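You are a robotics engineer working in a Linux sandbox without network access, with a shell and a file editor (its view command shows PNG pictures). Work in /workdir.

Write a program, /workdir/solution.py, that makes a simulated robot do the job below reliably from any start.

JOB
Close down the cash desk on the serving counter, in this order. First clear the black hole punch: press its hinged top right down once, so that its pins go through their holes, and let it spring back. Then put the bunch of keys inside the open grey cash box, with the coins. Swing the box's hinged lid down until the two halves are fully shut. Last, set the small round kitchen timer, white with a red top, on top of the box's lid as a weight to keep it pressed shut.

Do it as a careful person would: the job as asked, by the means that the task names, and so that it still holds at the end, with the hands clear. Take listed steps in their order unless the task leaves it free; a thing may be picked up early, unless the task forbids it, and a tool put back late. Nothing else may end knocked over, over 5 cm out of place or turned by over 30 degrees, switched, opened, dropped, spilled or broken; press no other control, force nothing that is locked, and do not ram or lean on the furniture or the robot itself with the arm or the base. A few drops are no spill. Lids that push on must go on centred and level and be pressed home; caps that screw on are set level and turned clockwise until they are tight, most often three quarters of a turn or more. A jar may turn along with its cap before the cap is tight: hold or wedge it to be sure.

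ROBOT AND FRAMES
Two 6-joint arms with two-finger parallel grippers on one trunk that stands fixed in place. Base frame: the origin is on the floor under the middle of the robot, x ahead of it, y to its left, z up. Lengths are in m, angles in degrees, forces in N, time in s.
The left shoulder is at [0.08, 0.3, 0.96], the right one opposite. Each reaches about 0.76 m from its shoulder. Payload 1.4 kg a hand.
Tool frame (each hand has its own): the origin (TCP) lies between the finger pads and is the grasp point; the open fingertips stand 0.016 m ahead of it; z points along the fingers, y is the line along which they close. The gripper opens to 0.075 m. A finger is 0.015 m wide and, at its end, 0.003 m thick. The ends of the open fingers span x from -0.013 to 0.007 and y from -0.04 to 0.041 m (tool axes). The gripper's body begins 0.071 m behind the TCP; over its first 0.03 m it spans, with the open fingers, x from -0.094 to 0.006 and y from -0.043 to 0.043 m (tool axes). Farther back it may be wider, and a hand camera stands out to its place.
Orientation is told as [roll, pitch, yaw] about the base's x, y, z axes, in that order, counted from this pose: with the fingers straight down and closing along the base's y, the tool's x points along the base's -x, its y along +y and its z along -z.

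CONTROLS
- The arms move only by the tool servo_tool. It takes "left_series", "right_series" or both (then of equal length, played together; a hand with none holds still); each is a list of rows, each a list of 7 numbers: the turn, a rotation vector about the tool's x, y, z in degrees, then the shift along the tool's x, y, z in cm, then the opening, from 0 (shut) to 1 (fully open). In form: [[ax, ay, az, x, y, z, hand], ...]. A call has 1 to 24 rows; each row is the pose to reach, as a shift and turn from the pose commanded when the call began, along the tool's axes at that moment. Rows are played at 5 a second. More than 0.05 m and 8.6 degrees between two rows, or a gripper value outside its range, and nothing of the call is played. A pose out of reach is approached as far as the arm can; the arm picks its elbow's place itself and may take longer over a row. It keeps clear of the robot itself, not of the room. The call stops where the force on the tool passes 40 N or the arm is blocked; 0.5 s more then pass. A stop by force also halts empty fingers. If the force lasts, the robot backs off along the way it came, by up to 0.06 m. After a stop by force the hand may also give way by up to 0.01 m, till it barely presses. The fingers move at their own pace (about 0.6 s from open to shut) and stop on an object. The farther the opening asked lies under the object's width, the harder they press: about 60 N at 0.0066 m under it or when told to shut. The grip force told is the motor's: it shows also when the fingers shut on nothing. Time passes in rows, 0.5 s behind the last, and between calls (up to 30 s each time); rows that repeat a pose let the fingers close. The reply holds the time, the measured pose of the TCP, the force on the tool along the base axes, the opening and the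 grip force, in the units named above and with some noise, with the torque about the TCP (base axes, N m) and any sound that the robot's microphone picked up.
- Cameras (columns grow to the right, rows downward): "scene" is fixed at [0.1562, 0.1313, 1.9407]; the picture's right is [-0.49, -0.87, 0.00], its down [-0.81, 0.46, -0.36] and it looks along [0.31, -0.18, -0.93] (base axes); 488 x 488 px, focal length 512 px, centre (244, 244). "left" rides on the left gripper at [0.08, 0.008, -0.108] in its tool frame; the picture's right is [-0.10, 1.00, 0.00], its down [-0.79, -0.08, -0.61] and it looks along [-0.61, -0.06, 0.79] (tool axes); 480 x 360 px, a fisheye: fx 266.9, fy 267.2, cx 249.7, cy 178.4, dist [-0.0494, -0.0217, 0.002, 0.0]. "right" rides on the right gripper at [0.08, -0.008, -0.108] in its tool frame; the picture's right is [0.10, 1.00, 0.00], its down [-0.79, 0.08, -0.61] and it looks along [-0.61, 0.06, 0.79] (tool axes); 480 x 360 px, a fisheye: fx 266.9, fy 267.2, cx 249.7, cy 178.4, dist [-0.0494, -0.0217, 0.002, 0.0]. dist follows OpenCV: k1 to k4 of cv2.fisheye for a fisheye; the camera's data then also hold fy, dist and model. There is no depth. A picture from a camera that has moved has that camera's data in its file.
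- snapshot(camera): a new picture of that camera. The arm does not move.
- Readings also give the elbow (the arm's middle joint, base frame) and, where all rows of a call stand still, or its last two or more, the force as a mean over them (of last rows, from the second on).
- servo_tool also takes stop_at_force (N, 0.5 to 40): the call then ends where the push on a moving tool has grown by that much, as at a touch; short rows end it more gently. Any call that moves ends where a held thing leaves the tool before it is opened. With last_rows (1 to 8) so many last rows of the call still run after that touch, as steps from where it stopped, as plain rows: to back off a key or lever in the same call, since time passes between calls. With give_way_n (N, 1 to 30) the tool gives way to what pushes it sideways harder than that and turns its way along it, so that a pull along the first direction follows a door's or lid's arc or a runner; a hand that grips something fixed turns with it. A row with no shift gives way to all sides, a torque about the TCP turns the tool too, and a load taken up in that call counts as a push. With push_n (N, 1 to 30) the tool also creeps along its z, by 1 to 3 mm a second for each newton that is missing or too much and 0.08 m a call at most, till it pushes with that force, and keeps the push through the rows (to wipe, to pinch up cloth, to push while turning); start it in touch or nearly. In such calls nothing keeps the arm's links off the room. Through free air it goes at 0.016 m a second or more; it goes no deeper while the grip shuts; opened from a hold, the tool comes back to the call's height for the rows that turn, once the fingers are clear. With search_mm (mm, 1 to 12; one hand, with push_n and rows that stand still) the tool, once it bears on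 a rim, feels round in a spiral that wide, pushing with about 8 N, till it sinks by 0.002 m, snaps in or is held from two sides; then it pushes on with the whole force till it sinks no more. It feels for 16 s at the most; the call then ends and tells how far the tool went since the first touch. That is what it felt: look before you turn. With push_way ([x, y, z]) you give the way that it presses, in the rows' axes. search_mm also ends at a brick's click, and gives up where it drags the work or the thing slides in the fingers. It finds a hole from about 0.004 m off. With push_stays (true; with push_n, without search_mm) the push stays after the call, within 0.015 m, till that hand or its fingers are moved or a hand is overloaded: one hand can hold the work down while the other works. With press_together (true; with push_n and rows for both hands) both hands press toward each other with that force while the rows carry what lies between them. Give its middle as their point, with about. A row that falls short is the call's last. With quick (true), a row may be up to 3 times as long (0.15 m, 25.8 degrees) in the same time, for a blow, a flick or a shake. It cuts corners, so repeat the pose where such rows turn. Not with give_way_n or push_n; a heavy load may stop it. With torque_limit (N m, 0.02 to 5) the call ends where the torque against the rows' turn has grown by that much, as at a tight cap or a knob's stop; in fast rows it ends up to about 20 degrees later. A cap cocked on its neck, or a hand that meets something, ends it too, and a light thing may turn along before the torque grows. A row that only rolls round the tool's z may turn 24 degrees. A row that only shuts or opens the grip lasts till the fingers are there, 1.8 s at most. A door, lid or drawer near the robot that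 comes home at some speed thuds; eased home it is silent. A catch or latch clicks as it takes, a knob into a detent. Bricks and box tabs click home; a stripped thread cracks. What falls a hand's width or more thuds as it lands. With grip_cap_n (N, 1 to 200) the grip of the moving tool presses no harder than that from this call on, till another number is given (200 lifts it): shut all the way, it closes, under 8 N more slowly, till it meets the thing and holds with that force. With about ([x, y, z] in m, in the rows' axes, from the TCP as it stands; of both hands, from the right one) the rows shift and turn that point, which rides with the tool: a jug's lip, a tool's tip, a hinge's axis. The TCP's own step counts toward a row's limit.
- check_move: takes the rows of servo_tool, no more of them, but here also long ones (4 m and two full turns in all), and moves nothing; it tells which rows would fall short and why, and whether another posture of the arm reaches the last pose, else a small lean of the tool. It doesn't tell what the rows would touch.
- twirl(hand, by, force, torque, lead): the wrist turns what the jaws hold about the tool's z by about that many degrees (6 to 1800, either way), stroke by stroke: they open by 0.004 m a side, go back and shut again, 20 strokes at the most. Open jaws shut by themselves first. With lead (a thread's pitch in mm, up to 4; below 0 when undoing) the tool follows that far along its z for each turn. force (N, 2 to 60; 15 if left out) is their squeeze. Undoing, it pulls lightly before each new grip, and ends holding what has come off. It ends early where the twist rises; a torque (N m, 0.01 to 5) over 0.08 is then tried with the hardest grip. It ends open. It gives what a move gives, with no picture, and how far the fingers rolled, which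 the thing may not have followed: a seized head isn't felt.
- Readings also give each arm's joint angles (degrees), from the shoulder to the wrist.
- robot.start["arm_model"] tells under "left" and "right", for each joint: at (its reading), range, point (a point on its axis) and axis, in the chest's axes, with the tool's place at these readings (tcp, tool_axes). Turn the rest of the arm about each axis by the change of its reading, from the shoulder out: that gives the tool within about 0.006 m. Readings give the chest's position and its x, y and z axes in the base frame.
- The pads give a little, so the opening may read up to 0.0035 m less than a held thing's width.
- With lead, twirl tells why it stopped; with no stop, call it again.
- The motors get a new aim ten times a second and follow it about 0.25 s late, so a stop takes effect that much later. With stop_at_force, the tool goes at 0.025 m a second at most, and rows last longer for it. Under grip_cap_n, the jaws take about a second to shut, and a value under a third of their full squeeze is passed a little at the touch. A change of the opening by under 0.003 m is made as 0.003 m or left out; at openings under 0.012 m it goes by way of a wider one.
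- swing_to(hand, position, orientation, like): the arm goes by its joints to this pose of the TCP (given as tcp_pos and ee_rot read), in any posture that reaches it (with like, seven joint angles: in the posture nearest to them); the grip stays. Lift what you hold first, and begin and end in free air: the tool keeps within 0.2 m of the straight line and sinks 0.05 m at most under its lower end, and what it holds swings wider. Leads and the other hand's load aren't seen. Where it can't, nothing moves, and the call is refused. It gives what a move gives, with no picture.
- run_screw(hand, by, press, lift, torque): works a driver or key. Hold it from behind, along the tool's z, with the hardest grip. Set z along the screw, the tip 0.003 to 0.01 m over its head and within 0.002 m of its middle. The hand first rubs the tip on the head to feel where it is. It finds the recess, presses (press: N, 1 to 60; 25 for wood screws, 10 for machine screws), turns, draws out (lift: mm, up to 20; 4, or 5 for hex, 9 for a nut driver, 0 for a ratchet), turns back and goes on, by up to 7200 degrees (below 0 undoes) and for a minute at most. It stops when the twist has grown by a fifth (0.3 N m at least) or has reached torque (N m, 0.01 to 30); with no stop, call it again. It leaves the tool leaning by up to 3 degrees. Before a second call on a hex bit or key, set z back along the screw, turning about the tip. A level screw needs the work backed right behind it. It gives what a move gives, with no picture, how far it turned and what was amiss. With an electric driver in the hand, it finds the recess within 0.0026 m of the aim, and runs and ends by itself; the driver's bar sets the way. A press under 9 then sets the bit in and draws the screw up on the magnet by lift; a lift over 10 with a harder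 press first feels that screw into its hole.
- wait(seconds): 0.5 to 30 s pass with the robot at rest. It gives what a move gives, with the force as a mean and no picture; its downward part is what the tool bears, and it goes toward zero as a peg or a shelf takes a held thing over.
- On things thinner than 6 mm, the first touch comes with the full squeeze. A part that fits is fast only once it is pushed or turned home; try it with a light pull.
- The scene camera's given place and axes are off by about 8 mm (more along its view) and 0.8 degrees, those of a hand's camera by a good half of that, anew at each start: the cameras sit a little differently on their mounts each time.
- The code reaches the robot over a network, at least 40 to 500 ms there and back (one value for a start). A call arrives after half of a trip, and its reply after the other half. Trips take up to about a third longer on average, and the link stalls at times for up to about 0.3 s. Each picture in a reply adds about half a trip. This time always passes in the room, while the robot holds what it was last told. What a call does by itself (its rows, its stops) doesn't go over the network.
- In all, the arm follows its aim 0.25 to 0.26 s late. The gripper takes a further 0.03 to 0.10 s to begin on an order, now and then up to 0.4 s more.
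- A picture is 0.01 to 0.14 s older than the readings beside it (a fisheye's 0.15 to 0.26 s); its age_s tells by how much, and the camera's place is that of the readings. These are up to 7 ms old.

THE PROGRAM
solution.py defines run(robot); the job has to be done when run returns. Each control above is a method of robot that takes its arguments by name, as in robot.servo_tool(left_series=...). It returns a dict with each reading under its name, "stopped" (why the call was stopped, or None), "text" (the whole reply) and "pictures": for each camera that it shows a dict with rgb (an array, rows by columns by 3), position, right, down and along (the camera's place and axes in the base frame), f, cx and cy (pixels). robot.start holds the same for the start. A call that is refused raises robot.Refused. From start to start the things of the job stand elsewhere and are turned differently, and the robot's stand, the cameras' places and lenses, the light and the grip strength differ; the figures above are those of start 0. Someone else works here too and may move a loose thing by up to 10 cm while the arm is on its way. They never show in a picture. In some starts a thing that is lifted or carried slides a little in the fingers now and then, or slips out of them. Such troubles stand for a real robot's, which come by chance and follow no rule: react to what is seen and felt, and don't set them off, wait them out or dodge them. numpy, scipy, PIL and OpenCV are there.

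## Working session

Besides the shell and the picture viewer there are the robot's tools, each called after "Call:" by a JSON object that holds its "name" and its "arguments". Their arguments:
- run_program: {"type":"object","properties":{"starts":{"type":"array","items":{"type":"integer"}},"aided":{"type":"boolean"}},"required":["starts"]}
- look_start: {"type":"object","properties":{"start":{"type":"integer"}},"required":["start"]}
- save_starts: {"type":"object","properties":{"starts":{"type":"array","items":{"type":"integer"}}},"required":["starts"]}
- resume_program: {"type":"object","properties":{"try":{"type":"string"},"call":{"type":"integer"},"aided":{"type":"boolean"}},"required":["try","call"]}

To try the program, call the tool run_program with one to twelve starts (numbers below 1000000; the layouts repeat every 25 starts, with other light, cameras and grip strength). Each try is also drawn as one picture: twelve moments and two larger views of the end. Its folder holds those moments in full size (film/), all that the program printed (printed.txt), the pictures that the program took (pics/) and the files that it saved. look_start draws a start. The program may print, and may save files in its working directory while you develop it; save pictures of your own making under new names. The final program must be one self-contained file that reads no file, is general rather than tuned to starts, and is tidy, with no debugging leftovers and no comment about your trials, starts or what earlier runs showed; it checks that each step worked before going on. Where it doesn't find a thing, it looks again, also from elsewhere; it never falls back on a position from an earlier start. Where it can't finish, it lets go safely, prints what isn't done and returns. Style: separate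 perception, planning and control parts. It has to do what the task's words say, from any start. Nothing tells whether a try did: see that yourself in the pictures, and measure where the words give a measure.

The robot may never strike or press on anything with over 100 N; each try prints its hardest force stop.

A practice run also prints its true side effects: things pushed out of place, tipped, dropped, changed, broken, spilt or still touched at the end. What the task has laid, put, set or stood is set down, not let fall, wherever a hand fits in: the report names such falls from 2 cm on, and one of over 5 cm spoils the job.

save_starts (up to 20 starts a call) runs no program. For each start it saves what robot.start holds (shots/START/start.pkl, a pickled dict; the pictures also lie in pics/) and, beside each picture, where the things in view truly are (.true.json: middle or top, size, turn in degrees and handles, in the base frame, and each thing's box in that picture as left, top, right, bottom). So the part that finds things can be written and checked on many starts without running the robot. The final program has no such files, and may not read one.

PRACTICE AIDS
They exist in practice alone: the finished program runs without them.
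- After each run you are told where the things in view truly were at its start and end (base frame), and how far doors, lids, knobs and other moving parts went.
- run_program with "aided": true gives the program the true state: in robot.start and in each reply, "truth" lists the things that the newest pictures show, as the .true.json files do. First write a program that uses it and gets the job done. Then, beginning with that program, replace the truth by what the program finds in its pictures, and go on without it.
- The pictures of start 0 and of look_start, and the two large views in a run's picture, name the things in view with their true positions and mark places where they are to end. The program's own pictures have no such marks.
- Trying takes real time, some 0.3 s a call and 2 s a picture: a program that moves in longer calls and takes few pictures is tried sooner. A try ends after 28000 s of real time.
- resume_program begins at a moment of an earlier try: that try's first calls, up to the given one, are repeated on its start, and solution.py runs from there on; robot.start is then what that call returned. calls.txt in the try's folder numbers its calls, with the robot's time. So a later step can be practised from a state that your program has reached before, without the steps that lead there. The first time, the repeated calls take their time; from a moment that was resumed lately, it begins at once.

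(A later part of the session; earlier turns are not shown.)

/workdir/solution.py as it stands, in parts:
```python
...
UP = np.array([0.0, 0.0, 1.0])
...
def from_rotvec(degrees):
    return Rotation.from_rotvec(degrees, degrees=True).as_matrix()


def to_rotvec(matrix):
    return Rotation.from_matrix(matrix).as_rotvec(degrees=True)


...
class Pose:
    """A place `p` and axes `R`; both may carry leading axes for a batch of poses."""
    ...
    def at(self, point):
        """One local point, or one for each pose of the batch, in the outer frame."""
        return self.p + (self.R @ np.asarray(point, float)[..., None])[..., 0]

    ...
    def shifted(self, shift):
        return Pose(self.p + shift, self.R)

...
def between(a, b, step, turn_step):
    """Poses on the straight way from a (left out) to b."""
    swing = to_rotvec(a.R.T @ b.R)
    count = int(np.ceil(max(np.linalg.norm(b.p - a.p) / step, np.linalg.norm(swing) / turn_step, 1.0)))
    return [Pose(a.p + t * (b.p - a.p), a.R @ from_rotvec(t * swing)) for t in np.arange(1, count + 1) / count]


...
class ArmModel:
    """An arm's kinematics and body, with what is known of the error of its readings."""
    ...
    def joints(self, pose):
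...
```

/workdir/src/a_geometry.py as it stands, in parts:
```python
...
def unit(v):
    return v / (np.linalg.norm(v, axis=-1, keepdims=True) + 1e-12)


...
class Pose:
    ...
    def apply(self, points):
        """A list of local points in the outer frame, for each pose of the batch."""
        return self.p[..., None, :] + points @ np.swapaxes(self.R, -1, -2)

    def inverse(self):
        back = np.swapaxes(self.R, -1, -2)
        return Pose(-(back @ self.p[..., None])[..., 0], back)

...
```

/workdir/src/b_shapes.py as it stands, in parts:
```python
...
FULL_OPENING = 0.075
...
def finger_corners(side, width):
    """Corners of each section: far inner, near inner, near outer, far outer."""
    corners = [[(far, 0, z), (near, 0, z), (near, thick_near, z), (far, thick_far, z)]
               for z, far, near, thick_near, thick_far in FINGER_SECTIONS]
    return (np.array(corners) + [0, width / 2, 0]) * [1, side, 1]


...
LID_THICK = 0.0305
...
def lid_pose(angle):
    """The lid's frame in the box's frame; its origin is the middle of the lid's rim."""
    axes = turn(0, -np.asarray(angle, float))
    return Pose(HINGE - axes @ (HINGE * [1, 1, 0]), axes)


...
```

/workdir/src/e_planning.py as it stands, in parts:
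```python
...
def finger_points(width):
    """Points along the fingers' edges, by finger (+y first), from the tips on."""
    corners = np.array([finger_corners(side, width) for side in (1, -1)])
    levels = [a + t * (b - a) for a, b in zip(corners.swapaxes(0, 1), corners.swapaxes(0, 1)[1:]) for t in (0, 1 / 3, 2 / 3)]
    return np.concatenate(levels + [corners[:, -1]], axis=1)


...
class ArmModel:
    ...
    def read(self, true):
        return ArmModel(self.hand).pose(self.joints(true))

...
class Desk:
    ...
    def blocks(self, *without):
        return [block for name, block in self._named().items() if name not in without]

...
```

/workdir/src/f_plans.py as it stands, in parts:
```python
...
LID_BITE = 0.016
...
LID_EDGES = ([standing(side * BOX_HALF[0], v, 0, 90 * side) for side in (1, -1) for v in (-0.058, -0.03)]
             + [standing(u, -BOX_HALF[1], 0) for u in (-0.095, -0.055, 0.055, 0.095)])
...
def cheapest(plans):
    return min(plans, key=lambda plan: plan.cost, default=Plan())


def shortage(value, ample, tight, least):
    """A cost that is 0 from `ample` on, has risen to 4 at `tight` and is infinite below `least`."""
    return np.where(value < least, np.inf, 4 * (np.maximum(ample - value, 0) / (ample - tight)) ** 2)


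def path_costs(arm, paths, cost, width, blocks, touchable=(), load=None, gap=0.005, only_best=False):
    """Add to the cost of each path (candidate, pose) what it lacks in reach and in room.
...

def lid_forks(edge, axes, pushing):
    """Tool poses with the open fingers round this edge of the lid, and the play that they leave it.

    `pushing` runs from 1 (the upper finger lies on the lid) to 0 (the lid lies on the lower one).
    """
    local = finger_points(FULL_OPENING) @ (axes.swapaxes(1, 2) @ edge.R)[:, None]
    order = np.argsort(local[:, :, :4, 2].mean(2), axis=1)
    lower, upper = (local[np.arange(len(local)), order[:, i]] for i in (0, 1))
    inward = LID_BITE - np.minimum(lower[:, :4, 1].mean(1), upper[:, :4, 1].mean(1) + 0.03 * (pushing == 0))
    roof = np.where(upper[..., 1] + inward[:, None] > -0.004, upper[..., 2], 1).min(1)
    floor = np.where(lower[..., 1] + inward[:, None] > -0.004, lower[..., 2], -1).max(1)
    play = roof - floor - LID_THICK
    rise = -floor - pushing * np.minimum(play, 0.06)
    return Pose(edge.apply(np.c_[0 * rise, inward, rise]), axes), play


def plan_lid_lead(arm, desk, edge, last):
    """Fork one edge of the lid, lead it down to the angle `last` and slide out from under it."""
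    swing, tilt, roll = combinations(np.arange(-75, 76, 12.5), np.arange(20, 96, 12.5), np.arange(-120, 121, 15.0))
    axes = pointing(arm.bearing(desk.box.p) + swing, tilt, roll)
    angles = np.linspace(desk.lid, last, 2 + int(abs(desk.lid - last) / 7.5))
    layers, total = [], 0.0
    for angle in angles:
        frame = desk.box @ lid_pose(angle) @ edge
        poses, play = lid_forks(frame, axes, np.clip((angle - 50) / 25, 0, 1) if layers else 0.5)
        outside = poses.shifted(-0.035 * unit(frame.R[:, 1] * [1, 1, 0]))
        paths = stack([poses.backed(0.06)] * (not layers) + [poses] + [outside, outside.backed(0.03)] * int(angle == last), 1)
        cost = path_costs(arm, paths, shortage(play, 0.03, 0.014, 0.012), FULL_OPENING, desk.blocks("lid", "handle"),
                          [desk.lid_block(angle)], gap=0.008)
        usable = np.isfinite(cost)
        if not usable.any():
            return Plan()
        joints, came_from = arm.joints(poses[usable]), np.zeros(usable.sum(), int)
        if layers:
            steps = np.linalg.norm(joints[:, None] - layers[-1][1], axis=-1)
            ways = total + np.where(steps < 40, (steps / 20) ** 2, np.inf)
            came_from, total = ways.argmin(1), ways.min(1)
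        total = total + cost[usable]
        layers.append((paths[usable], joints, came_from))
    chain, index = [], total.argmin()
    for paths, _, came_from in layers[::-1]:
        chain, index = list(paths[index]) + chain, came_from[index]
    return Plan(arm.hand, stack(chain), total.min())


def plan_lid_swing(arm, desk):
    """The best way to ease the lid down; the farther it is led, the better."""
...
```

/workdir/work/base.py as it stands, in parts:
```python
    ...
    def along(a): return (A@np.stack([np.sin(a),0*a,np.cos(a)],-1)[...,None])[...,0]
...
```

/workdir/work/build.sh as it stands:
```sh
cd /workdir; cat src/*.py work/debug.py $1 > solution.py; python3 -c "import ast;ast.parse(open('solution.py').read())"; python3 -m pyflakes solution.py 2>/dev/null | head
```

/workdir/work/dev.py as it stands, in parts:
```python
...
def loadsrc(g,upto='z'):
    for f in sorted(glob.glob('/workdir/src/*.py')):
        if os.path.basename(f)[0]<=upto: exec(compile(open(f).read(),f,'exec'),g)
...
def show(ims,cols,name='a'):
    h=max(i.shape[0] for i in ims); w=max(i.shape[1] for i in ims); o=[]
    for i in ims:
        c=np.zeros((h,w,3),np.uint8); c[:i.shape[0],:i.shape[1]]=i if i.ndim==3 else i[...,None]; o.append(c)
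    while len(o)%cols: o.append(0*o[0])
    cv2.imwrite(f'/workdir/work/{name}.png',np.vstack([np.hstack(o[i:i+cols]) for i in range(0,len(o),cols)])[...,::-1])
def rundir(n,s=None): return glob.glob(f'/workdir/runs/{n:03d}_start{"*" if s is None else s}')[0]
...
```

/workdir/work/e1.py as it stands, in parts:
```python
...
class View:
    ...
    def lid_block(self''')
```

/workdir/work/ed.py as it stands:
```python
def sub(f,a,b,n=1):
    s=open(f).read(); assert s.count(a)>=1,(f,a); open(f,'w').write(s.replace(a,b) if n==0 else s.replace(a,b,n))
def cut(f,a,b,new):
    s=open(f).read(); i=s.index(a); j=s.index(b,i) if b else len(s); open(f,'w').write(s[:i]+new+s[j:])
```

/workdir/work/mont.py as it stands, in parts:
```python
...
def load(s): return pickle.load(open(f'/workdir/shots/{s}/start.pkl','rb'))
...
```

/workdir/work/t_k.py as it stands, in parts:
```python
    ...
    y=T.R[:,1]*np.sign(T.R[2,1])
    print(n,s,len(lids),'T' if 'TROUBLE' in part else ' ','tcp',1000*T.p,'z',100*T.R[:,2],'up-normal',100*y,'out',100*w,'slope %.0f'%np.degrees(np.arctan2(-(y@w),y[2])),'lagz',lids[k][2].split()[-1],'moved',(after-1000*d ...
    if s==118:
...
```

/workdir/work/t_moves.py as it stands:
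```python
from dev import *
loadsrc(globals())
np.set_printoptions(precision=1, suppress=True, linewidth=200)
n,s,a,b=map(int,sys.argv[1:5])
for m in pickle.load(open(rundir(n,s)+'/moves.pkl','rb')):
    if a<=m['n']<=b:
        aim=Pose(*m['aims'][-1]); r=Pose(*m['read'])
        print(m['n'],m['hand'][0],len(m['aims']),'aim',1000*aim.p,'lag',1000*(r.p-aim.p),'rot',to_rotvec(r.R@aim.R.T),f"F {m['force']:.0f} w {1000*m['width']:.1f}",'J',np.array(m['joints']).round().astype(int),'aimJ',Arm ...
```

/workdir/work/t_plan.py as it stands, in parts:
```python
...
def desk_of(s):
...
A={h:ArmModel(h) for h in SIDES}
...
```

```bash
cd /workdir/work && python3 - <<'E'
from ed import *
s=open('t_k.py').read()
s=s[:s.index("    print(n,s,len(lids)")]+'''    if 'TROUBLE' in part: continue
    E=min(LID_EDGES,key=lambda e:np.linalg.norm((lid_pose(11.)@e).p-T.p)-0.05*((lid_pose(11.)@e).R[:,1]@-w))
    F=(lid_pose(11.)@E).inverse()@T
    c=[F.apply(finger_corners(sd,0.075)[:2,:2].reshape(-1,3)) for sd in (1,-1)]; c=min(c,key=lambda q:q[:,2].mean())
    print(n,s,'far edge',1000*c[0,1:],1000*c[2,1:],'near edge',1000*c[1,1:],1000*c[3,1:],'moved',(after-1000*dk.box.p)[:2])
'''
open('t_k.py','w').write(s)
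E
OMP_NUM_THREADS=1 python3 t_k.py; cat t_plan.py
```

```text
17 1 far edge [ 26.1 -12.3] [ 3.  -1.4] near edge [ 23.9 -13. ] [-3.1 -3.2] moved [-3.8  1.8]
17 10 far edge [17.4 -7.9] [-11.8  10.6] near edge [ 20.2 -11.5] [-4.2  0.8] moved [0.3 1. ]
17 14 far edge [ 25.8 -11.5] [-4.7  1. ] near edge [ 28.5 -12.1] [ 2.7 -0.6] moved [1.5 0.5]
17 19 far edge [18.4 -9.3] [-11.4   3.2] near edge [20.6 -9.9] [-5.5  1.7] moved [-1.6  5.5]
17 2 far edge [19.2  0.4] [-13.3   7.7] near edge [22.  -0.7] [-5.6  4.7] moved [-0.5  1.5]
17 22 far edge [30.9 -4. ] [27.9 -6.5] near edge [21.5 -2.7] [ 2.4 -3. ] moved [ 0.6 -3.6]
17 4 far edge [22.1 -1.4] [8.6 2. ] near edge [15.6 -2.8] [-9.1 -1.7] moved [-7.7 -9.1]
18 111 far edge [22.9  1.1] [-8.7 11.7] near edge [25.  -2.8] [-3.1  1.1] moved [-0.   0.9]
18 112 far edge [ 20.6 -11.7] [-5.4 -0.7] near edge [ 19.9 -12.3] [-7.3 -2.3] moved [-0.2 -0.4]
18 113 far edge [33.3 -5. ] [12.9 -7.4] near edge [29.3 -2.7] [ 2.  -1.1] moved [-1.   2.2]
18 117 far edge [13.7 -7.6] [-17.8   6.9] near edge [17.5 -9.5] [-7.3  1.6] moved [-2.7 -0.6]
18 120 far edge [18.7 -5.6] [-11.9   5.9] near edge [20.1 -9.6] [-8.1 -4.8] moved [-36.4 -11.7]
18 121 far edge [ 10.5 -15.4] [-22.8  -1.5] near edge [ 18.6 -16.6] [-0.8 -4.8] moved [ 0.4 -0.8]
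18 123 far edge [14.1 -6.8] [-19.   7.] near edge [20.2 -8.1] [-2.4  3.4] moved [-0.9 -0.1]
18 124 far edge [ 16.9 -11.1] [-16.4   2.8] near edge [ 23.9 -12.3] [ 2.7 -0.6] moved [-1.6  0.5]
from dev import *; loadsrc(globals(),'f')
np.set_printoptions(precision=0,suppress=True,linewidth=200)
def desk_of(s):
    T=true(s)
    for h in ('left','right'):
        f=f'/workdir/shots/{s}/pics/000_{h}.true.json'
        T={**things(json.load(open(f))['things']),**T}
    for k in (s+25,s-25):
        if 0<=k<40: T={**true(k),**T}
    P=lambda n,y=0: standing(*T[n]['centre'][:2],.88,T[n]['yaw']+y) if n in T else None
    d=Desk(P('cash box'),LID_OPEN,P('hole punch',90),P('kitchen timer'),P('bunch of keys')); d.extend(); return d
A={h:ArmModel(h) for h in SIDES}
def tilt(P): return np.degrees(np.arccos(-P.R[...,2,2]))
if __name__=='__main__':
  for s in map(int,sys.argv[2:]):
    d=desk_of(s); t=time.time(); o=f'{s:2d} yaw {d.box.yaw:4.0f}'
    if 'p' in sys.argv[1]:
        p=cheapest(plan_punch_press(a,d) for a in A.values()); o+=f' | punch {p.hand[0]} {p.cost:.1f} t{tilt(p.poses[2]):.0f}'
    if 'k' in sys.argv[1] and d.keys is not None:
        p=plan_key_grasp(A['right'],d); g=p.poses[2]; k=g.inverse()@d.keys
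        q=plan_key_drop(A['right'],d,k)
        o+=f' | keys {p.cost:.1f} t{tilt(g):.0f} tw{(k.inverse().yaw+90)%180-90:.0f} ln{np.degrees(g.R[2,1]):.0f} drop {q.cost:.1f} t{tilt(q.poses[2]):.0f} {1000*d.box.inverse().at(q.poses[2].p)[:2]}'
    if 't' in sys.argv[1] and d.timer is not None:
        d.lid=0
        for p in [cheapest(plan_timer_grasp(a,d) for a in A.values())]:
            a=A.get(p.hand)
            if np.isfinite(p.cost):
                q=plan_timer_drop(a,d,p.poses[2].inverse()@d.timer)
                o+=f' | timer {a.hand[0]} {p.cost:.1f} t{tilt(p.poses[2]):.0f} h{1000*(p.poses[2].p[2]-.88):.0f} {1000*d.box.inverse().at(q.poses[1].p)[:2]}'
        d.lid=105
    if 'l' in sys.argv[1]:
        p=cheapest(plan_lid_swing(a,d) for a in A.values()); q=A[p.hand].joints(p.poses)
        o+=f' | lid {p.hand[0]} {p.cost:.1f} n{len(q)} {q[1,3:]} {q[-3,3:]}'
        d.lid=0; p=cheapest(plan_lid_press(a,d) for a in A.values()); o+=f' press {p.hand[0]} {p.cost:.1f} t{tilt(p.poses[2]):.0f}'; d.lid=105
    print(o,f'{time.time()-t:.0f}s',flush=True)
```

```bash
cd /workdir/work && ls x_*; sed -n '103,116p' ../runs/018_start120/calls.txt | cut -c1-260; python3 t_moves.py 18 120 104 114
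```

```text
x_keys.py
x_short.py
103 218.9 s servo_tool
104 219.9 s servo_tool
105 221.1 s servo_tool
106 222.3 s servo_tool
107 223.1 s servo_tool
108 223.9 s servo_tool
109 224.8 s servo_tool
110 225.6 s servo_tool
111 227.0 s servo_tool
112 228.2 s servo_tool
113 229.6 s servo_tool
114 232.3 s servo_tool
115 237.7 s servo_tool
116 238.5 s servo_tool
104 r 2 aim [ 371.4 -220.8 1031.7] lag [-5.8  4.7 -8.2] rot [1.4 3.1 1.6] F 2 w 75.1 J [ -9 -31   0 157 -18  25 -76] aimJ [-10 -31 157 -20  64  77]
105 r 3 aim [ 365.2 -213.6 1017.1] lag [ -5.1   3.2 -11.3] rot [1.1 3.3 1. ] F 3 w 75.1 J [ -7 -31   0 162 -23  28 -76] aimJ [ -8 -31 161 -25  61  76]
106 r 3 aim [ 358.4 -205.4 1001.1] lag [ -2.4  -1.2 -11.5] rot [ 0.2  3.  -0.3] F 4 w 75.1 J [ -5 -30   0 166 -30  31 -75] aimJ [ -6 -30 166 -32  60  75]
107 r 1 aim [ 356.  -201.7  999.8] lag [ -1.1  -3.8 -12.1] rot [-0.3  3.1 -1.4] F 3 w 75.1 J [ -5 -30   0 166 -30  31 -75] aimJ [ -5 -30 166 -34  61  74]
108 r 1 aim [ 354.4 -198.7  999.9] lag [  0.1  -5.4 -12.6] rot [-0.5  2.8 -2. ] F 4 w 75.1 J [ -5 -30   0 167 -32  30 -74] aimJ [ -5 -29 166 -35  62  74]
109 r 1 aim [ 353.  -196.8 1000.3] lag [  1.4  -7.1 -13.3] rot [-0.7  2.8 -2.8] F 4 w 75.1 J [ -5 -30   0 167 -32  30 -74] aimJ [ -5 -29 166 -35  62  74]
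110 r 1 aim [ 351.7 -195.  1000.9] lag [  2.6  -8.8 -13.9] rot [-0.8  2.7 -3.4] F 2 w 75.1 J [ -5 -30   0 167 -32  30 -74] aimJ [ -5 -29 166 -35  63  74]
111 r 4 aim [ 332.  -210.3 1001.4] lag [ 8.1 -6.9 -2.2] rot [-1.1 -0.2 -3.2] F 7 w 75.1 J [-11 -36   0 167 -25  24 -78] aimJ [-12 -36 167 -24  70  78]
112 r 3 aim [ 320.2 -217.2  991.2] lag [ 6.9 -6.3 -2.4] rot [-1.3 -0.2 -2.9] F 8 w 75.1 J [-14 -39   0 168 -18  20 -81] aimJ [-15 -39 168 -16  73  82]
113 r 4 aim [ 305.1 -242.9 1000.4] lag [-0.8  0.8 -3. ] rot [-0.1  0.4 -0.3] F 2 w 75.1 J [ -26  -38    0  158   24    8 -113] aimJ [-26 -36 156  27  83 117]
114 r 9 aim [ 327.7 -299.8 1018.8] lag [-1.2  3.2 -2.1] rot [ 0.3 -0.2  0.6] F 4 w 75.1 J [ -30  -35    0  142   38   24 -101] aimJ [-30 -34 141  39  66 101]
```

```bash
cd /workdir/work && python3 - <<'E'
from dev import *
loadsrc(globals())
M=pickle.load(open(rundir(18,120)+'/moves.pkl','rb')); calls=[]
for m in M:
    if 111<=m['n']<=113:
        f=Pose(*m['first']); calls.append([[*to_rotvec((f.inverse()@Pose(*a)).R).tolist(),*(100*(f.inverse()@Pose(*a)).p).tolist(),1.0] for a in m['aims']])
open('/workdir/solution.py','w').write(f'''
def run(robot):
    for rows in [None]+{calls!r}:
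        if rows:
            r=robot.servo_tool(right_series=rows); print(r["right_tcp_pos"],r["right_contact_force"],[l for l in r["text"].splitlines() if "heard" in l])
        for c in ("right","scene"):
            r=robot.snapshot(camera=c)
        print([(t["name"],t.get("centre"),t.get("yaw")) for t in r["truth"] if "box" in t["name"] and "centre" in t])
''')
E
```

```text
(no output)
```

Call:
{"name": "resume_program", "arguments": {"try": "018_start120", "call": 110, "aided": true}}

```text
start 120: the program ran to its end; ended at 231 s after 11 calls; force stops 0; side effects: none; picture: runs/019_start120/film.png
truly, at the start (base frame, m): hole punch lever middle [0.46, 0.16, 0.938], turned to -0.0 degrees (shut 0.0, open 16.0); bunch of keys middle [0.477, -0.47, 0.883], turned -156.0 degrees; cash box top [0.465, -0.163, 0.884], turned -137.0 degrees; cash box lid middle [0.554, -0.258, 1.014], turned to 105.0 degrees (shut 0.0, open 105.0); kitchen timer middle [0.483, 0.04, 0.897], turned 12.0 degrees; coin middle [0.432, -0.235, 0.885], turned 47.0 degrees; coin middle [0.395, -0.201, 0.885], turned -153.0 degrees; hole punch middle [0.47, 0.16, 0.899], turned -90.0 degrees; coin middle [0.466, -0.198, 0.885], turned 87.0 degrees; coin middle [0.43, -0.164, 0.885], turned -113.0 degrees; cash box middle [0.465, -0.163, 0.906], turned -137.0 degrees; coin middle [0.5, -0.162, 0.885], turned 127.0 degrees; coin middle [0.464, -0.128, 0.885], turned -73.0 degrees; desk bell middle [0.52, 0.52, 0.911], turned 90.0 degrees; dial middle [0.483, 0.04, 0.928], turned to 0.0 degrees (shut 0.0, open 355.0); guest pager middle [0.62, 0.25, 0.89], turned -90.0 degrees
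truly, at the end (base frame, m): hole punch lever middle [0.46, 0.16, 0.938], turned to -0.0 degrees (shut 0.0, open 16.0); bunch of keys middle [0.428, -0.168, 0.888], turned 179.0 degrees; cash box top [0.426, -0.177, 0.884], turned -132.0 degrees; cash box lid middle [0.424, -0.175, 0.956], turned to -0.0 degrees (shut 0.0, open 105.0); kitchen timer middle [0.483, 0.04, 0.897], turned 12.0 degrees; coin middle [0.393, -0.174, 0.885], turned -111.0 degrees; cash box middle [0.426, -0.177, 0.906], turned -132.0 degrees; coin middle [0.433, -0.209, 0.885], turned 92.0 degrees; desk bell middle [0.52, 0.52, 0.911], turned 90.0 degrees; dial middle [0.483, 0.04, 0.928], turned to 0.0 degrees (shut 0.0, open 355.0); hole punch middle [0.47, 0.16, 0.899], turned -90.0 degrees; card reader cancel key middle [0.59, -0.511, 0.905], slid to -0.0 (shut 0.0, open 0.002); card reader enter key middle [0.585, -0.543, 0.905], slid to -0.0 (shut 0.0, open 0.002); guest pager middle [0.62, 0.25, 0.89], turned -90.0 degrees; card reader five key middle [0.619, -0.533, 0.911], slid to -0.0 (shut 0.0, open 0.002); coffee jug middle [0.732, -0.2, 0.986], turned 180.0 degrees
truly, parts that move: hole punch lever turns from 0 (shut) to 16 (open) degrees: -0 at the start, -0 to 16 on the way, -0 at the end; cash box lid turns from 0 (shut) to 105 (open) degrees: 105 at the start, -0 to 105 on the way, -0 at the end; dial turns from 0 (shut) to 355 (open) degrees: 0 at the start, 0 to 0 on the way, 0 at the end; card reader cancel key slides from 0 (shut) to 2 (open) mm: -0 at the start, -0 to -0 on the way, -0 at the end; card reader enter key slides from 0 (shut) to 2 (open) mm: -0 at the start, -0 to -0 on the way, -0 at the end; pager one key slides from 0 (shut) to 4 (open) mm: -0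 at the start, -0 to -0 on the way, -0 at the end; pager four key slides from 0 (shut) to 4 (open) mm: -0 at the start, -0 to -0 on the way, -0 at the end; pager three key slides from 0 (shut) to 4 (open) mm: -0 at the start, -0 to -0 on the way, -0 at the end
[('cash box lid', [0.467, -0.165, 0.972], None), ('cash box', [0.465, -0.163, 0.907], -137.0)]
[0.3403, -0.217, 0.9997] [7.2, 1.4, -2.2] []
[('cash box lid', [0.453, -0.172, 0.977], None), ('cash box', [0.449, -0.168, 0.907], -135.0)]
[0.3267, -0.2231, 0.9878] [4.3, 2.1, -2.7] []
[('cash box lid', [0.438, -0.175, 0.972], None), ('cash box', [0.436, -0.172, 0.907], -134.0)]
[0.3039, -0.2422, 0.9958] [-1.2, 2.9, -0.9] ['heard: click']
[('cash box lid', [0.424, -0.175, 0.956], None), ('cash box', [0.426, -0.177, 0.906], -132.0)]
```

```bash
cd /workdir && sh work/build.sh; cd work && python3 - <<'E'
from dev import *
F=sorted(glob.glob('/workdir/runs/019_start120/pics/*right.png')); print(F)
show([cv2.resize(cv2.imread(f)[...,::-1],None,fx=2,fy=2,interpolation=cv2.INTER_CUBIC) for f in F[-4:]],2)
E
```

```text
['/workdir/runs/019_start120/pics/136_right.png', '/workdir/runs/019_start120/pics/139_right.png', '/workdir/runs/019_start120/pics/142_right.png', '/workdir/runs/019_start120/pics/145_right.png']
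```

View /workdir/work/a.png

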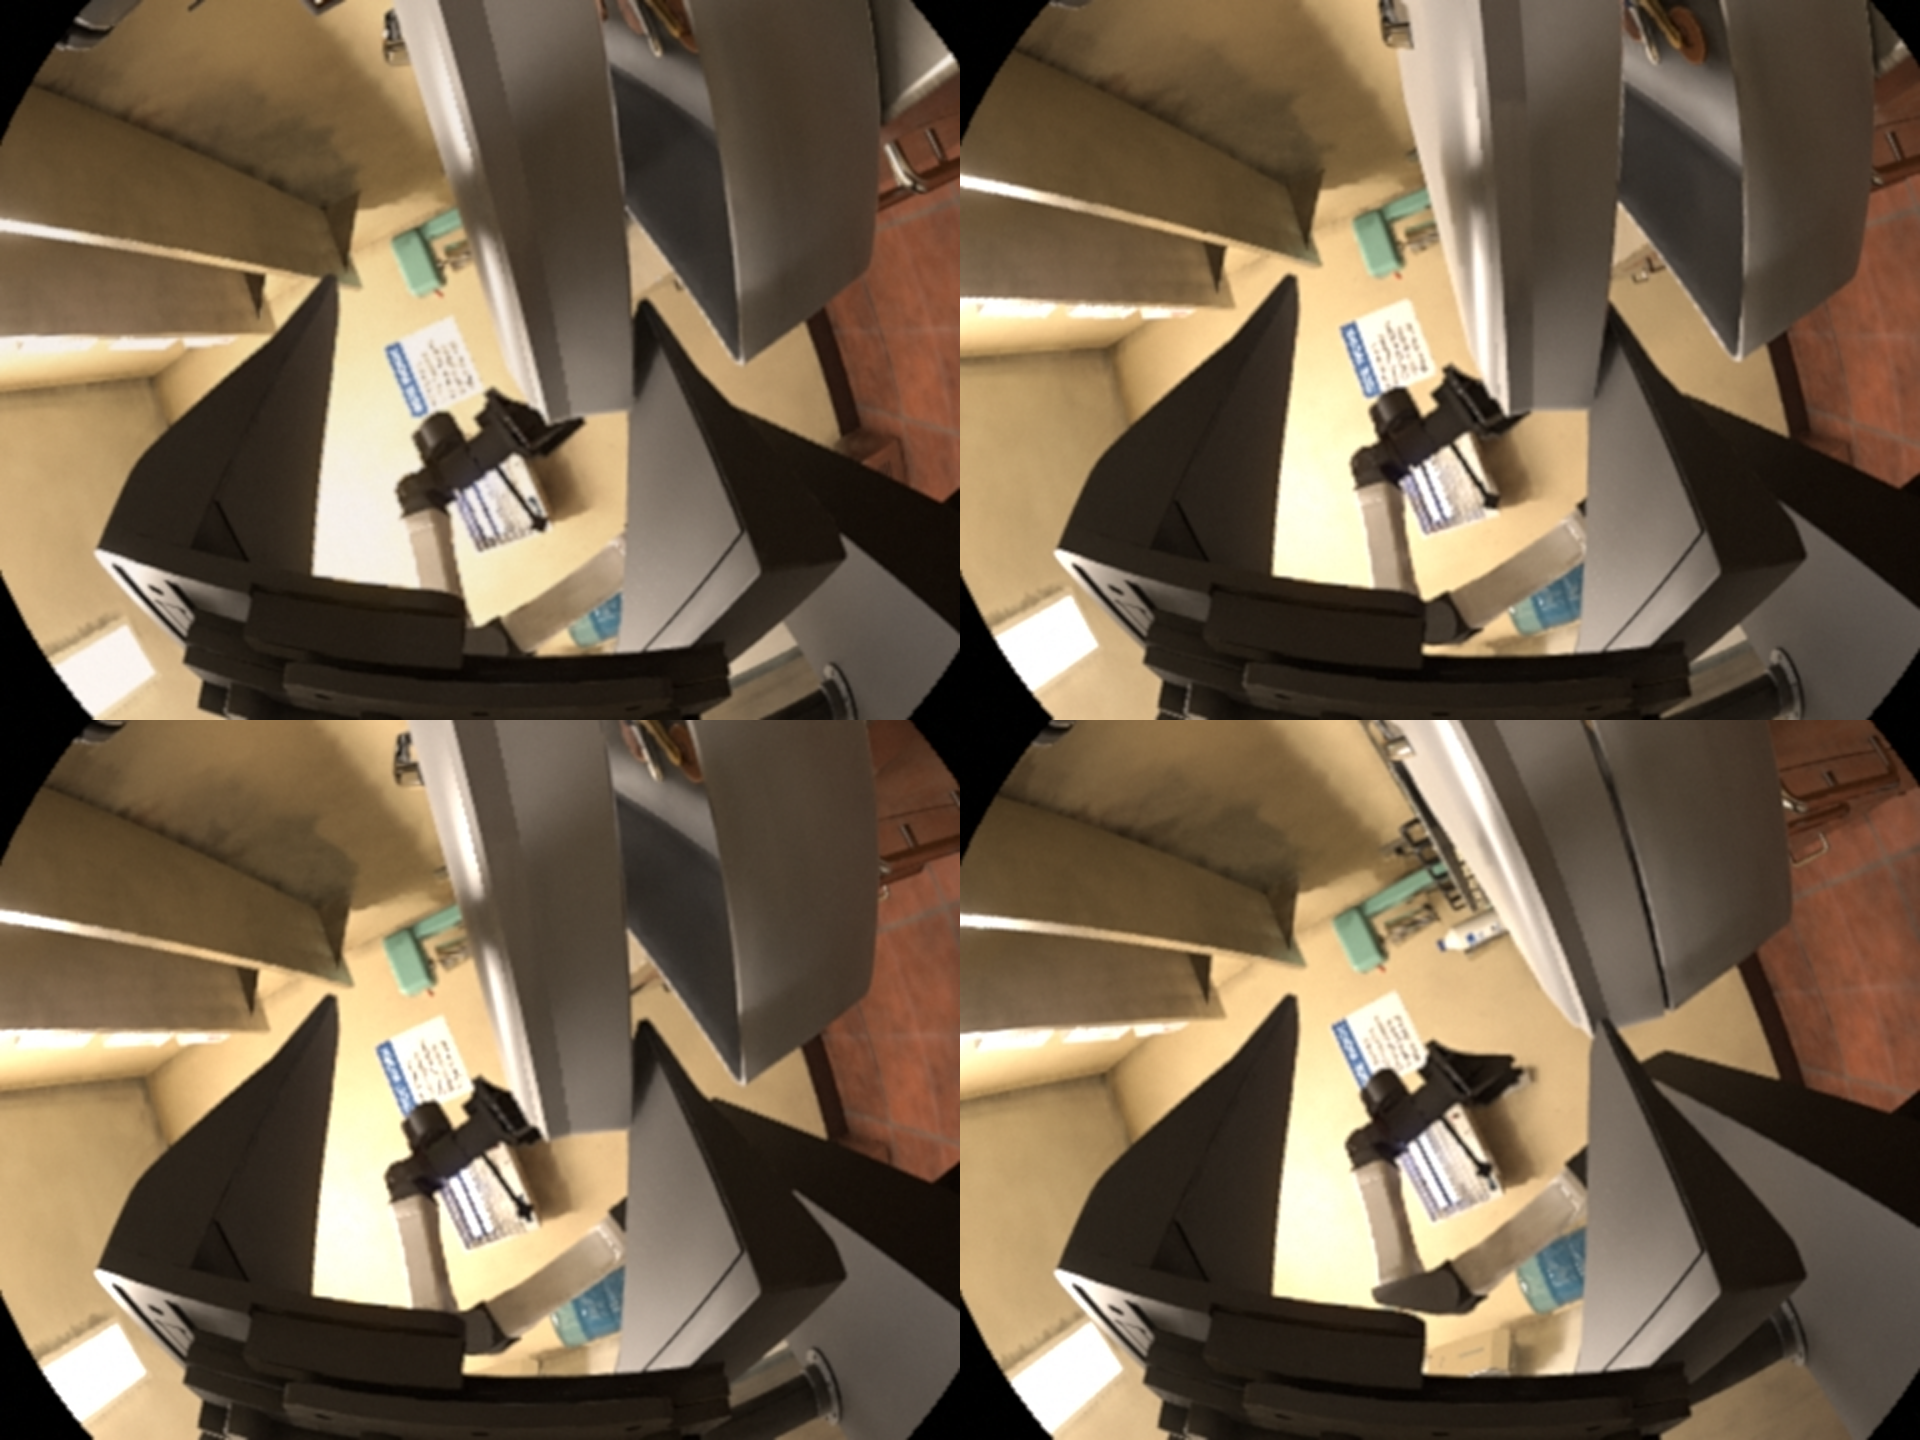

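```bash
cd /workdir/work && cat > mk_flick.py <<'E'
from dev import *
loadsrc(globals())
M=pickle.load(open(rundir(18,120)+'/moves.pkl','rb'))
f=Pose(*[m for m in M if m['n']==111][0]['first']); out=np.array([-0.731,-0.682,0])
def rows(P): return [[*to_rotvec((f.inverse()@a).R).tolist(),*(100*(f.inverse()@a).p).tolist(),1.0] for a in P]
mode=sys.argv[1]
if mode=='flick': calls=[dict(right_series=rows([f.shifted(0.045*out-0.004*UP)]*2))]
if mode=='tilt':
    c=f.at([0,0.0375*np.sign(-f.R[2,1]),0]); ax=np.cross(out,UP); R=from_rotvec(ax*18)
    g=Pose(c+R@(f.p-c),R@f.R); print(f.R[:,2],g.R[:,2],ArmModel('right').joints(g))
    calls=[dict(right_series=rows(between(f,g,0.007,3)+[g]+between(g,g.shifted(0.04*out),0.007,3)))]
open('/workdir/solution.py','w').write(f'''
def run(robot):
    for k in {calls!r}:
        r=robot.servo_tool(**k); print(r["right_tcp_pos"],r["stopped"],[l for l in r["text"].splitlines() if "heard" in l])
        r=robot.snapshot(camera="scene")
        print([(t["name"],t.get("centre"),t.get("yaw")) for t in r["truth"] if "box" in t["name"] and "centre" in t])
''')
E
python3 mk_flick.py flick
```

```text
(no output)
```

Call:
{"name": "resume_program", "arguments": {"try": "018_start120", "call": 110, "aided": true}}

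```text
start 120: the program ran to its end; ended at 227 s after 2 calls; force stops 0; side effects: cash box lid is still touched; picture: runs/020_start120/film.png
truly, at the start (base frame, m): hole punch lever middle [0.46, 0.16, 0.938], turned to -0.0 degrees (shut 0.0, open 16.0); bunch of keys middle [0.477, -0.47, 0.883], turned -156.0 degrees; cash box top [0.465, -0.163, 0.884], turned -137.0 degrees; cash box lid middle [0.554, -0.258, 1.014], turned to 105.0 degrees (shut 0.0, open 105.0); kitchen timer middle [0.483, 0.04, 0.897], turned 12.0 degrees; coin middle [0.432, -0.235, 0.885], turned 47.0 degrees; coin middle [0.395, -0.201, 0.885], turned -153.0 degrees; hole punch middle [0.47, 0.16, 0.899], turned -90.0 degrees; coin middle [0.466, -0.198, 0.885], turned 87.0 degrees; coin middle [0.43, -0.164, 0.885], turned -113.0 degrees; cash box middle [0.465, -0.163, 0.906], turned -137.0 degrees; coin middle [0.5, -0.162, 0.885], turned 127.0 degrees; coin middle [0.464, -0.128, 0.885], turned -73.0 degrees; desk bell middle [0.52, 0.52, 0.911], turned 90.0 degrees; dial middle [0.483, 0.04, 0.928], turned to 0.0 degrees (shut 0.0, open 355.0); guest pager middle [0.62, 0.25, 0.89], turned -90.0 degrees
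truly, at the end (base frame, m): hole punch lever middle [0.46, 0.16, 0.938], turned to -0.0 degrees (shut 0.0, open 16.0); bunch of keys middle [0.43, -0.169, 0.888], turned -175.0 degrees; cash box top [0.431, -0.175, 0.884], turned -131.0 degrees; cash box lid middle [0.434, -0.177, 0.973], turned to 11.2 degrees (shut 0.0, open 105.0); kitchen timer middle [0.483, 0.04, 0.897], turned 12.0 degrees; coin middle [0.397, -0.179, 0.885], turned -108.0 degrees; cash box middle [0.431, -0.175, 0.907], turned -131.0 degrees; coin middle [0.437, -0.209, 0.885], turned 93.0 degrees; coin middle [0.428, -0.138, 0.885], turned -67.0 degrees; coin middle [0.467, -0.17, 0.885], turned 132.0 degrees; coin middle [0.458, -0.099, 0.885], turned -27.0 degrees; dial middle [0.483, 0.04, 0.928], turned to 0.0 degrees (shut 0.0, open 355.0); desk bell middle [0.52, 0.52, 0.911], turned 90.0 degrees; hole punch middle [0.47, 0.16, 0.899], turned -90.0 degrees; card reader cancel key middle [0.59, -0.511, 0.905], slid to -0.0 (shut 0.0, open 0.002); card reader enter key middle [0.585, -0.543, 0.905], slid to -0.0 (shut 0.0, open 0.002)
truly, parts that move: hole punch lever turns from 0 (shut) to 16 (open) degrees: -0 at the start, -0 to -0 on the way, -0 at the end; cash box lid turns from 0 (shut) to 105 (open) degrees: 105 at the start, 10.1 to 105 on the way, 11.2 at the end; dial turns from 0 (shut) to 355 (open) degrees: 0 at the start, 0 to 0 on the way, 0 at the end; card reader cancel key slides from 0 (shut) to 2 (open) mm: -0 at the start, -0 to -0 on the way, -0 at the end; card reader enter key slides from 0 (shut) to 2 (open) mm: -0 at the start, -0 to -0 on the way, -0 at the end
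[0.3237, -0.2313, 0.9921] None []
[('cash box lid', [0.434, -0.177, 0.973], None), ('cash box', [0.431, -0.175, 0.907], -131.0)]
```

```bash
cd /workdir/work && python3 mk_flick.py tilt
```

```text
[ 0.51832856  0.84969524 -0.09671351] [ 0.46219249  0.79732205 -0.38814386] [  1.31474244 -28.64039391 146.73322738  10.8460213   51.86030435
  89.77434228]
```

Call:
{"name": "resume_program", "arguments": {"try": "018_start120", "call": 110, "aided": true}}

```text
start 120: the program ran to its end; ended at 229 s after 2 calls; force stops 0; side effects: none; picture: runs/021_start120/film.png
truly, at the start (base frame, m): hole punch lever middle [0.46, 0.16, 0.938], turned to -0.0 degrees (shut 0.0, open 16.0); bunch of keys middle [0.477, -0.47, 0.883], turned -156.0 degrees; cash box top [0.465, -0.163, 0.884], turned -137.0 degrees; cash box lid middle [0.554, -0.258, 1.014], turned to 105.0 degrees (shut 0.0, open 105.0); kitchen timer middle [0.483, 0.04, 0.897], turned 12.0 degrees; coin middle [0.432, -0.235, 0.885], turned 47.0 degrees; coin middle [0.395, -0.201, 0.885], turned -153.0 degrees; hole punch middle [0.47, 0.16, 0.899], turned -90.0 degrees; coin middle [0.466, -0.198, 0.885], turned 87.0 degrees; coin middle [0.43, -0.164, 0.885], turned -113.0 degrees; cash box middle [0.465, -0.163, 0.906], turned -137.0 degrees; coin middle [0.5, -0.162, 0.885], turned 127.0 degrees; coin middle [0.464, -0.128, 0.885], turned -73.0 degrees; desk bell middle [0.52, 0.52, 0.911], turned 90.0 degrees; dial middle [0.483, 0.04, 0.928], turned to 0.0 degrees (shut 0.0, open 355.0); guest pager middle [0.62, 0.25, 0.89], turned -90.0 degrees
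truly, at the end (base frame, m): hole punch lever middle [0.46, 0.16, 0.938], turned to -0.0 degrees (shut 0.0, open 16.0); cash box lid middle [0.464, -0.161, 0.956], turned to -0.0 degrees (shut 0.0, open 105.0); kitchen timer middle [0.483, 0.04, 0.897], turned 12.0 degrees; cash box middle [0.465, -0.163, 0.906], turned -137.0 degrees; dial middle [0.483, 0.04, 0.928], turned to 0.0 degrees (shut 0.0, open 355.0); desk bell middle [0.52, 0.52, 0.911], turned 90.0 degrees; hole punch middle [0.47, 0.16, 0.899], turned -90.0 degrees; card reader cancel key middle [0.59, -0.511, 0.905], slid to -0.0 (shut 0.0, open 0.002); coffee jug middle [0.732, -0.2, 0.986], turned 180.0 degrees; card reader enter key middle [0.585, -0.543, 0.905], slid to -0.0 (shut 0.0, open 0.002); guest pager middle [0.62, 0.25, 0.89], turned -90.0 degrees; card reader five key middle [0.619, -0.533, 0.911], slid to -0.0 (shut 0.0, open 0.002)
truly, parts that move: hole punch lever turns from 0 (shut) to 16 (open) degrees: -0 at the start, -0 to -0 on the way, -0 at the end; cash box lid turns from 0 (shut) to 105 (open) degrees: 105 at the start, -0 to 105 on the way, -0 at the end; dial turns from 0 (shut) to 355 (open) degrees: 0 at the start, 0 to 0 on the way, 0 at the end; card reader cancel key slides from 0 (shut) to 2 (open) mm: -0 at the start, -0 to -0 on the way, -0 at the end; card reader enter key slides from 0 (shut) to 2 (open) mm: -0 at the start, -0 to -0 on the way, -0 at the end; card reader five key slides from 0 (shut) to 2 (open) mm: -0 at the start, -0 to -0 on the way, -0 at the end
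[0.3286, -0.2147, 0.9924] None ['heard: click']
[('cash box lid', [0.464, -0.161, 0.956], None), ('cash box', [0.465, -0.163, 0.906], -137.0)]
```

```bash
cd /workdir/work && python3 - <<'E'
from ed import *
F='/workdir/src/f_plans.py'
cut(F,'def lid_forks','def plan_lid_lead','''def lid_forks(edge, axes, pushing, upper_bite):
    """Tool poses with the open fingers round this edge of the lid, the play that they leave it,
    and the angle by which the lower finger slopes down to its tip.

    `pushing` runs from 1 (the upper finger lies on the lid) to 0 (the lid lies on the lower one).
    """
    local = finger_points(FULL_OPENING) @ (axes.swapaxes(1, 2) @ edge.R)[:, None]
    each, order = np.arange(len(local)), np.argsort(local[:, :, :4, 2].mean(2), axis=1)
    lower, upper = (local[each, order[:, i]] for i in (0, 1))
    inward = np.maximum(LID_BITE - lower[:, :4, 1].mean(1), upper_bite - upper[:, :4, 1].mean(1))
    roof = np.where(upper[..., 1] + inward[:, None] > -0.004, upper[..., 2], 1).min(1)
    floor = lower[each, np.where(lower[..., 1] + inward[:, None] > -0.004, lower[..., 2], -1).argmax(1)]
    play = roof - floor[:, 2] - LID_THICK
    rise = -floor[:, 2] - pushing * np.minimum(play, 0.06)
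    slope = np.degrees(np.arctan2(floor[:, 2] - lower[:, :4, 2].max(1), lower[:, :4, 1].max(1) - floor[:, 1]))
    return Pose(edge.apply(np.c_[0 * rise, inward, rise]), axes), play, slope


''')
sub(F,'''    """Fork one edge of the lid, lead it down to the angle `last` and slide out from under it."""
''','''    """Fork one edge of the lid, lead it down to the angle `last` and slide out from under it.

    The lid stays up on its hinge's friction for about half the way. At the end it has to slip
    off a steep finger: a flat one would drag the box along.
    """
''')
sub(F,'''        poses, play = lid_forks(frame, axes, np.clip((angle - 50) / 25, 0, 1) if layers else 0.5)
''','''        pushing = np.interp(angle, (50, 75), (0, 1)) if layers else 0.5
        poses, play, slope = lid_forks(frame, axes, pushing, LID_BITE + np.interp(angle, (20, 35, 55, 75), (-0.03, 0.009, 0.009, 0)))
''')
sub(F,'''        cost = path_costs(arm, paths, shortage(play, 0.03, 0.014, 0.012), FULL_OPENING, desk.blocks("lid", "handle"),
                          [desk.lid_block(angle)], gap=0.008)
''','''        cost = shortage(play, 0.03, 0.014, 0.012) + shortage(slope, 34, 26, -90) * (angle == last and last < 40)
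        cost = path_costs(arm, paths, cost, FULL_OPENING, desk.blocks("lid", "handle"), [desk.lid_block(angle)], gap=0.008)
''')
E
cat > t_lid.py <<'E'
from t_plan import *
for s in map(int,sys.argv[1:]):
    d=desk_of(s); t=time.time()
    p=cheapest(plan_lid_swing(a,d) for a in A.values()); q=A[p.hand].joints(p.poses); T=d.box.inverse()@p.poses; n=len(q)
    last={17:11.,16:16.,15:28.,12:50.}[n]; w=unit(T.p[-2]-T.p[-3])
    E=min(LID_EDGES,key=lambda e:np.linalg.norm((lid_pose(last)@e).p-T.p[-3])-0.05*((lid_pose(last)@e).R[:,1]@-w))
    _,play,slope=lid_forks(d.box@lid_pose(last)@E,p.poses.R[-3:-2],0,-0.014)
    print(f'{s:2d} yaw {d.box.yaw:4.0f} {p.hand[0]} {p.cost:.1f} last {last} edge {1000*E.p[:2]} slope {slope[0]:.0f} play {1000*play[0]:.0f} J {q[1]} {q[-3]} {time.time()-t:.0f}s',flush=True)
E
(OMP_NUM_THREADS=1 python3 t_lid.py `seq 0 12` > o1.txt & OMP_NUM_THREADS=1 python3 t_lid.py `seq 13 24` > o2.txt; wait); cat o1.txt o2.txt
```

```text
 0 yaw  -93 r 10.3 last 11.0 edge [125. -58.] slope 31 play 24 J [-1. 41. 63.  6. 67. 18.] [  3.  -0. 150. -48.  50.  69.] 1s
 1 yaw -125 r 6.9 last 11.0 edge [ 95. -84.] slope 126 play 28 J [-16.   8. 110. -12.  64.  15.] [ -1. -20. 162. -37.  60.  73.] 1s
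 2 yaw  101 l 6.7 last 11.0 edge [125. -58.] slope 34 play 22 J [-31.   1. 108.   9. -43. -20.] [-14.  50.  58.  21. -57.  26.] 1s
 3 yaw -176 r 5.4 last 11.0 edge [ 55. -84.] slope 29 play 25 J [-6.  3. 88. 44. -6. -6.] [ 39.  27.  84.  50. -55.   7.] 1s
 4 yaw  -96 r 13.9 last 11.0 edge [125. -58.] slope 71 play 32 J [-11.  49.  50.   8.  64.   1.] [-10.   5. 147. -50.  51.  84.] 1s
 5 yaw    7 r 6.5 last 11.0 edge [-95. -84.] slope 34 play 20 J [ 48.  16.  74.  47. -16. -31.] [ 4. 27. 80. 67. 45. -9.] 2s
 6 yaw    4 r 5.8 last 11.0 edge [-95. -84.] slope 30 play 25 J [ 46.  21.  75.  32. -30. -37.] [  2.  10. 112.   9.  36. -47.] 1s
 7 yaw   20 r 4.9 last 11.0 edge [-125.  -58.] slope 34 play 22 J [ 46.  -2. 113.   1. -24.  -9.] [  4.   2. 133. -25.  15. -54.] 1s
 8 yaw  174 r 9.8 last 11.0 edge [125. -58.] slope 31 play 23 J [ 14. -34. 146. -14.  -3.  -0.] [ 43.   2. 136. -28.  -6.  73.] 1s
 9 yaw   62 r 5.0 last 11.0 edge [-125.  -58.] slope 34 play 22 J [ 14. -13. 120.  11.  44.  21.] [ -4.  36.  82.  15.  59. -22.] 1s
10 yaw -169 r 11.0 last 11.0 edge [125. -58.] slope 31 play 23 J [  5. -39. 137.  12.  10.   4.] [ 42. -19. 153. -24.  11.  79.] 1s
11 yaw   61 r 5.0 last 11.0 edge [-125.  -58.] slope 34 play 22 J [ 11. -16. 123.  12.  45.  21.] [ -7.  33.  86.  14.  60. -21.] 1s
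12 yaw   43 r 5.1 last 11.0 edge [-125.  -58.] slope 34 play 22 J [ 12. -29. 131.  14.  38.  17.] [-17.  10. 121.  -6.  53. -31.] 1s
13 yaw  -86 l 9.1 last 11.0 edge [-125.  -58.] slope 96 play 36 J [-17.  47.  54.   1. -51.  -9.] [-50.  13. 124. -26.  18. -83.] 1s
14 yaw   96 l 8.0 last 11.0 edge [125. -30.] slope 33 play 21 J [-29.   1. 114.   4. -46. -22.] [-16.  43.  72.  13. -56.  27.] 2s
15 yaw   85 l 12.9 last 11.0 edge [125. -58.] slope 29 play 23 J [-29.  13. 107. -17. -52. -10.] [-24.  55.  55.   3. -30.  63.] 1s
16 yaw  -94 r 11.0 last 11.0 edge [125. -58.] slope 43 play 33 J [-6. 53. 43. 12. 65.  1.] [ -2.   6. 145. -50.  49.  84.] 1s
17 yaw    4 r 5.8 last 11.0 edge [-95. -84.] slope 30 play 25 J [ 47.  13.  85.  31. -32. -39.] [ -1.   4. 119.  10.  38. -45.] 1s
18 yaw   10 r 6.4 last 11.0 edge [-125.  -58.] slope 34 play 35 J [ 45.  -6. 117.  -0. -12.  11.] [ -9.   7. 126.  -0.  59. -52.] 2s
19 yaw -176 r 7.1 last 11.0 edge [ 55. -84.] slope 37 play 19 J [ 5. -2. 92. 45. -7. -7.] [ 48.  31.  80.  51. -55.   7.] 1s
20 yaw -137 r 5.7 last 11.0 edge [ 95. -84.] slope 34 play 21 J [-6. 19. 63. 68. 13. 36.] [ 42.  12. 100.  64. -45.   6.] 1s
21 yaw    8 r 6.6 last 11.0 edge [-95. -84.] slope 36 play 19 J [ 46.  39.  39.  58. -13. -29.] [ 10.  33.  71.  55.  41. -30.] 1s
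22 yaw  -86 l 12.1 last 11.0 edge [-125.  -58.] slope 35 play 35 J [-12.  63.  40. -21. -51.  21.] [-37.  17. 120. -27.  -1. -90.] 1s
23 yaw   17 r 5.5 last 11.0 edge [-95. -84.] slope 30 play 25 J [ 41.   8.  84.  43.  -4. -19.] [ -5.  13. 107.  26.  49. -27.] 1s
24 yaw   21 r 5.2 last 11.0 edge [-125.  -58.] slope 34 play 22 J [ 46.  -7. 117.   2. -25. -10.] [  2.  -1. 137. -25.  17. -54.] 1s
```

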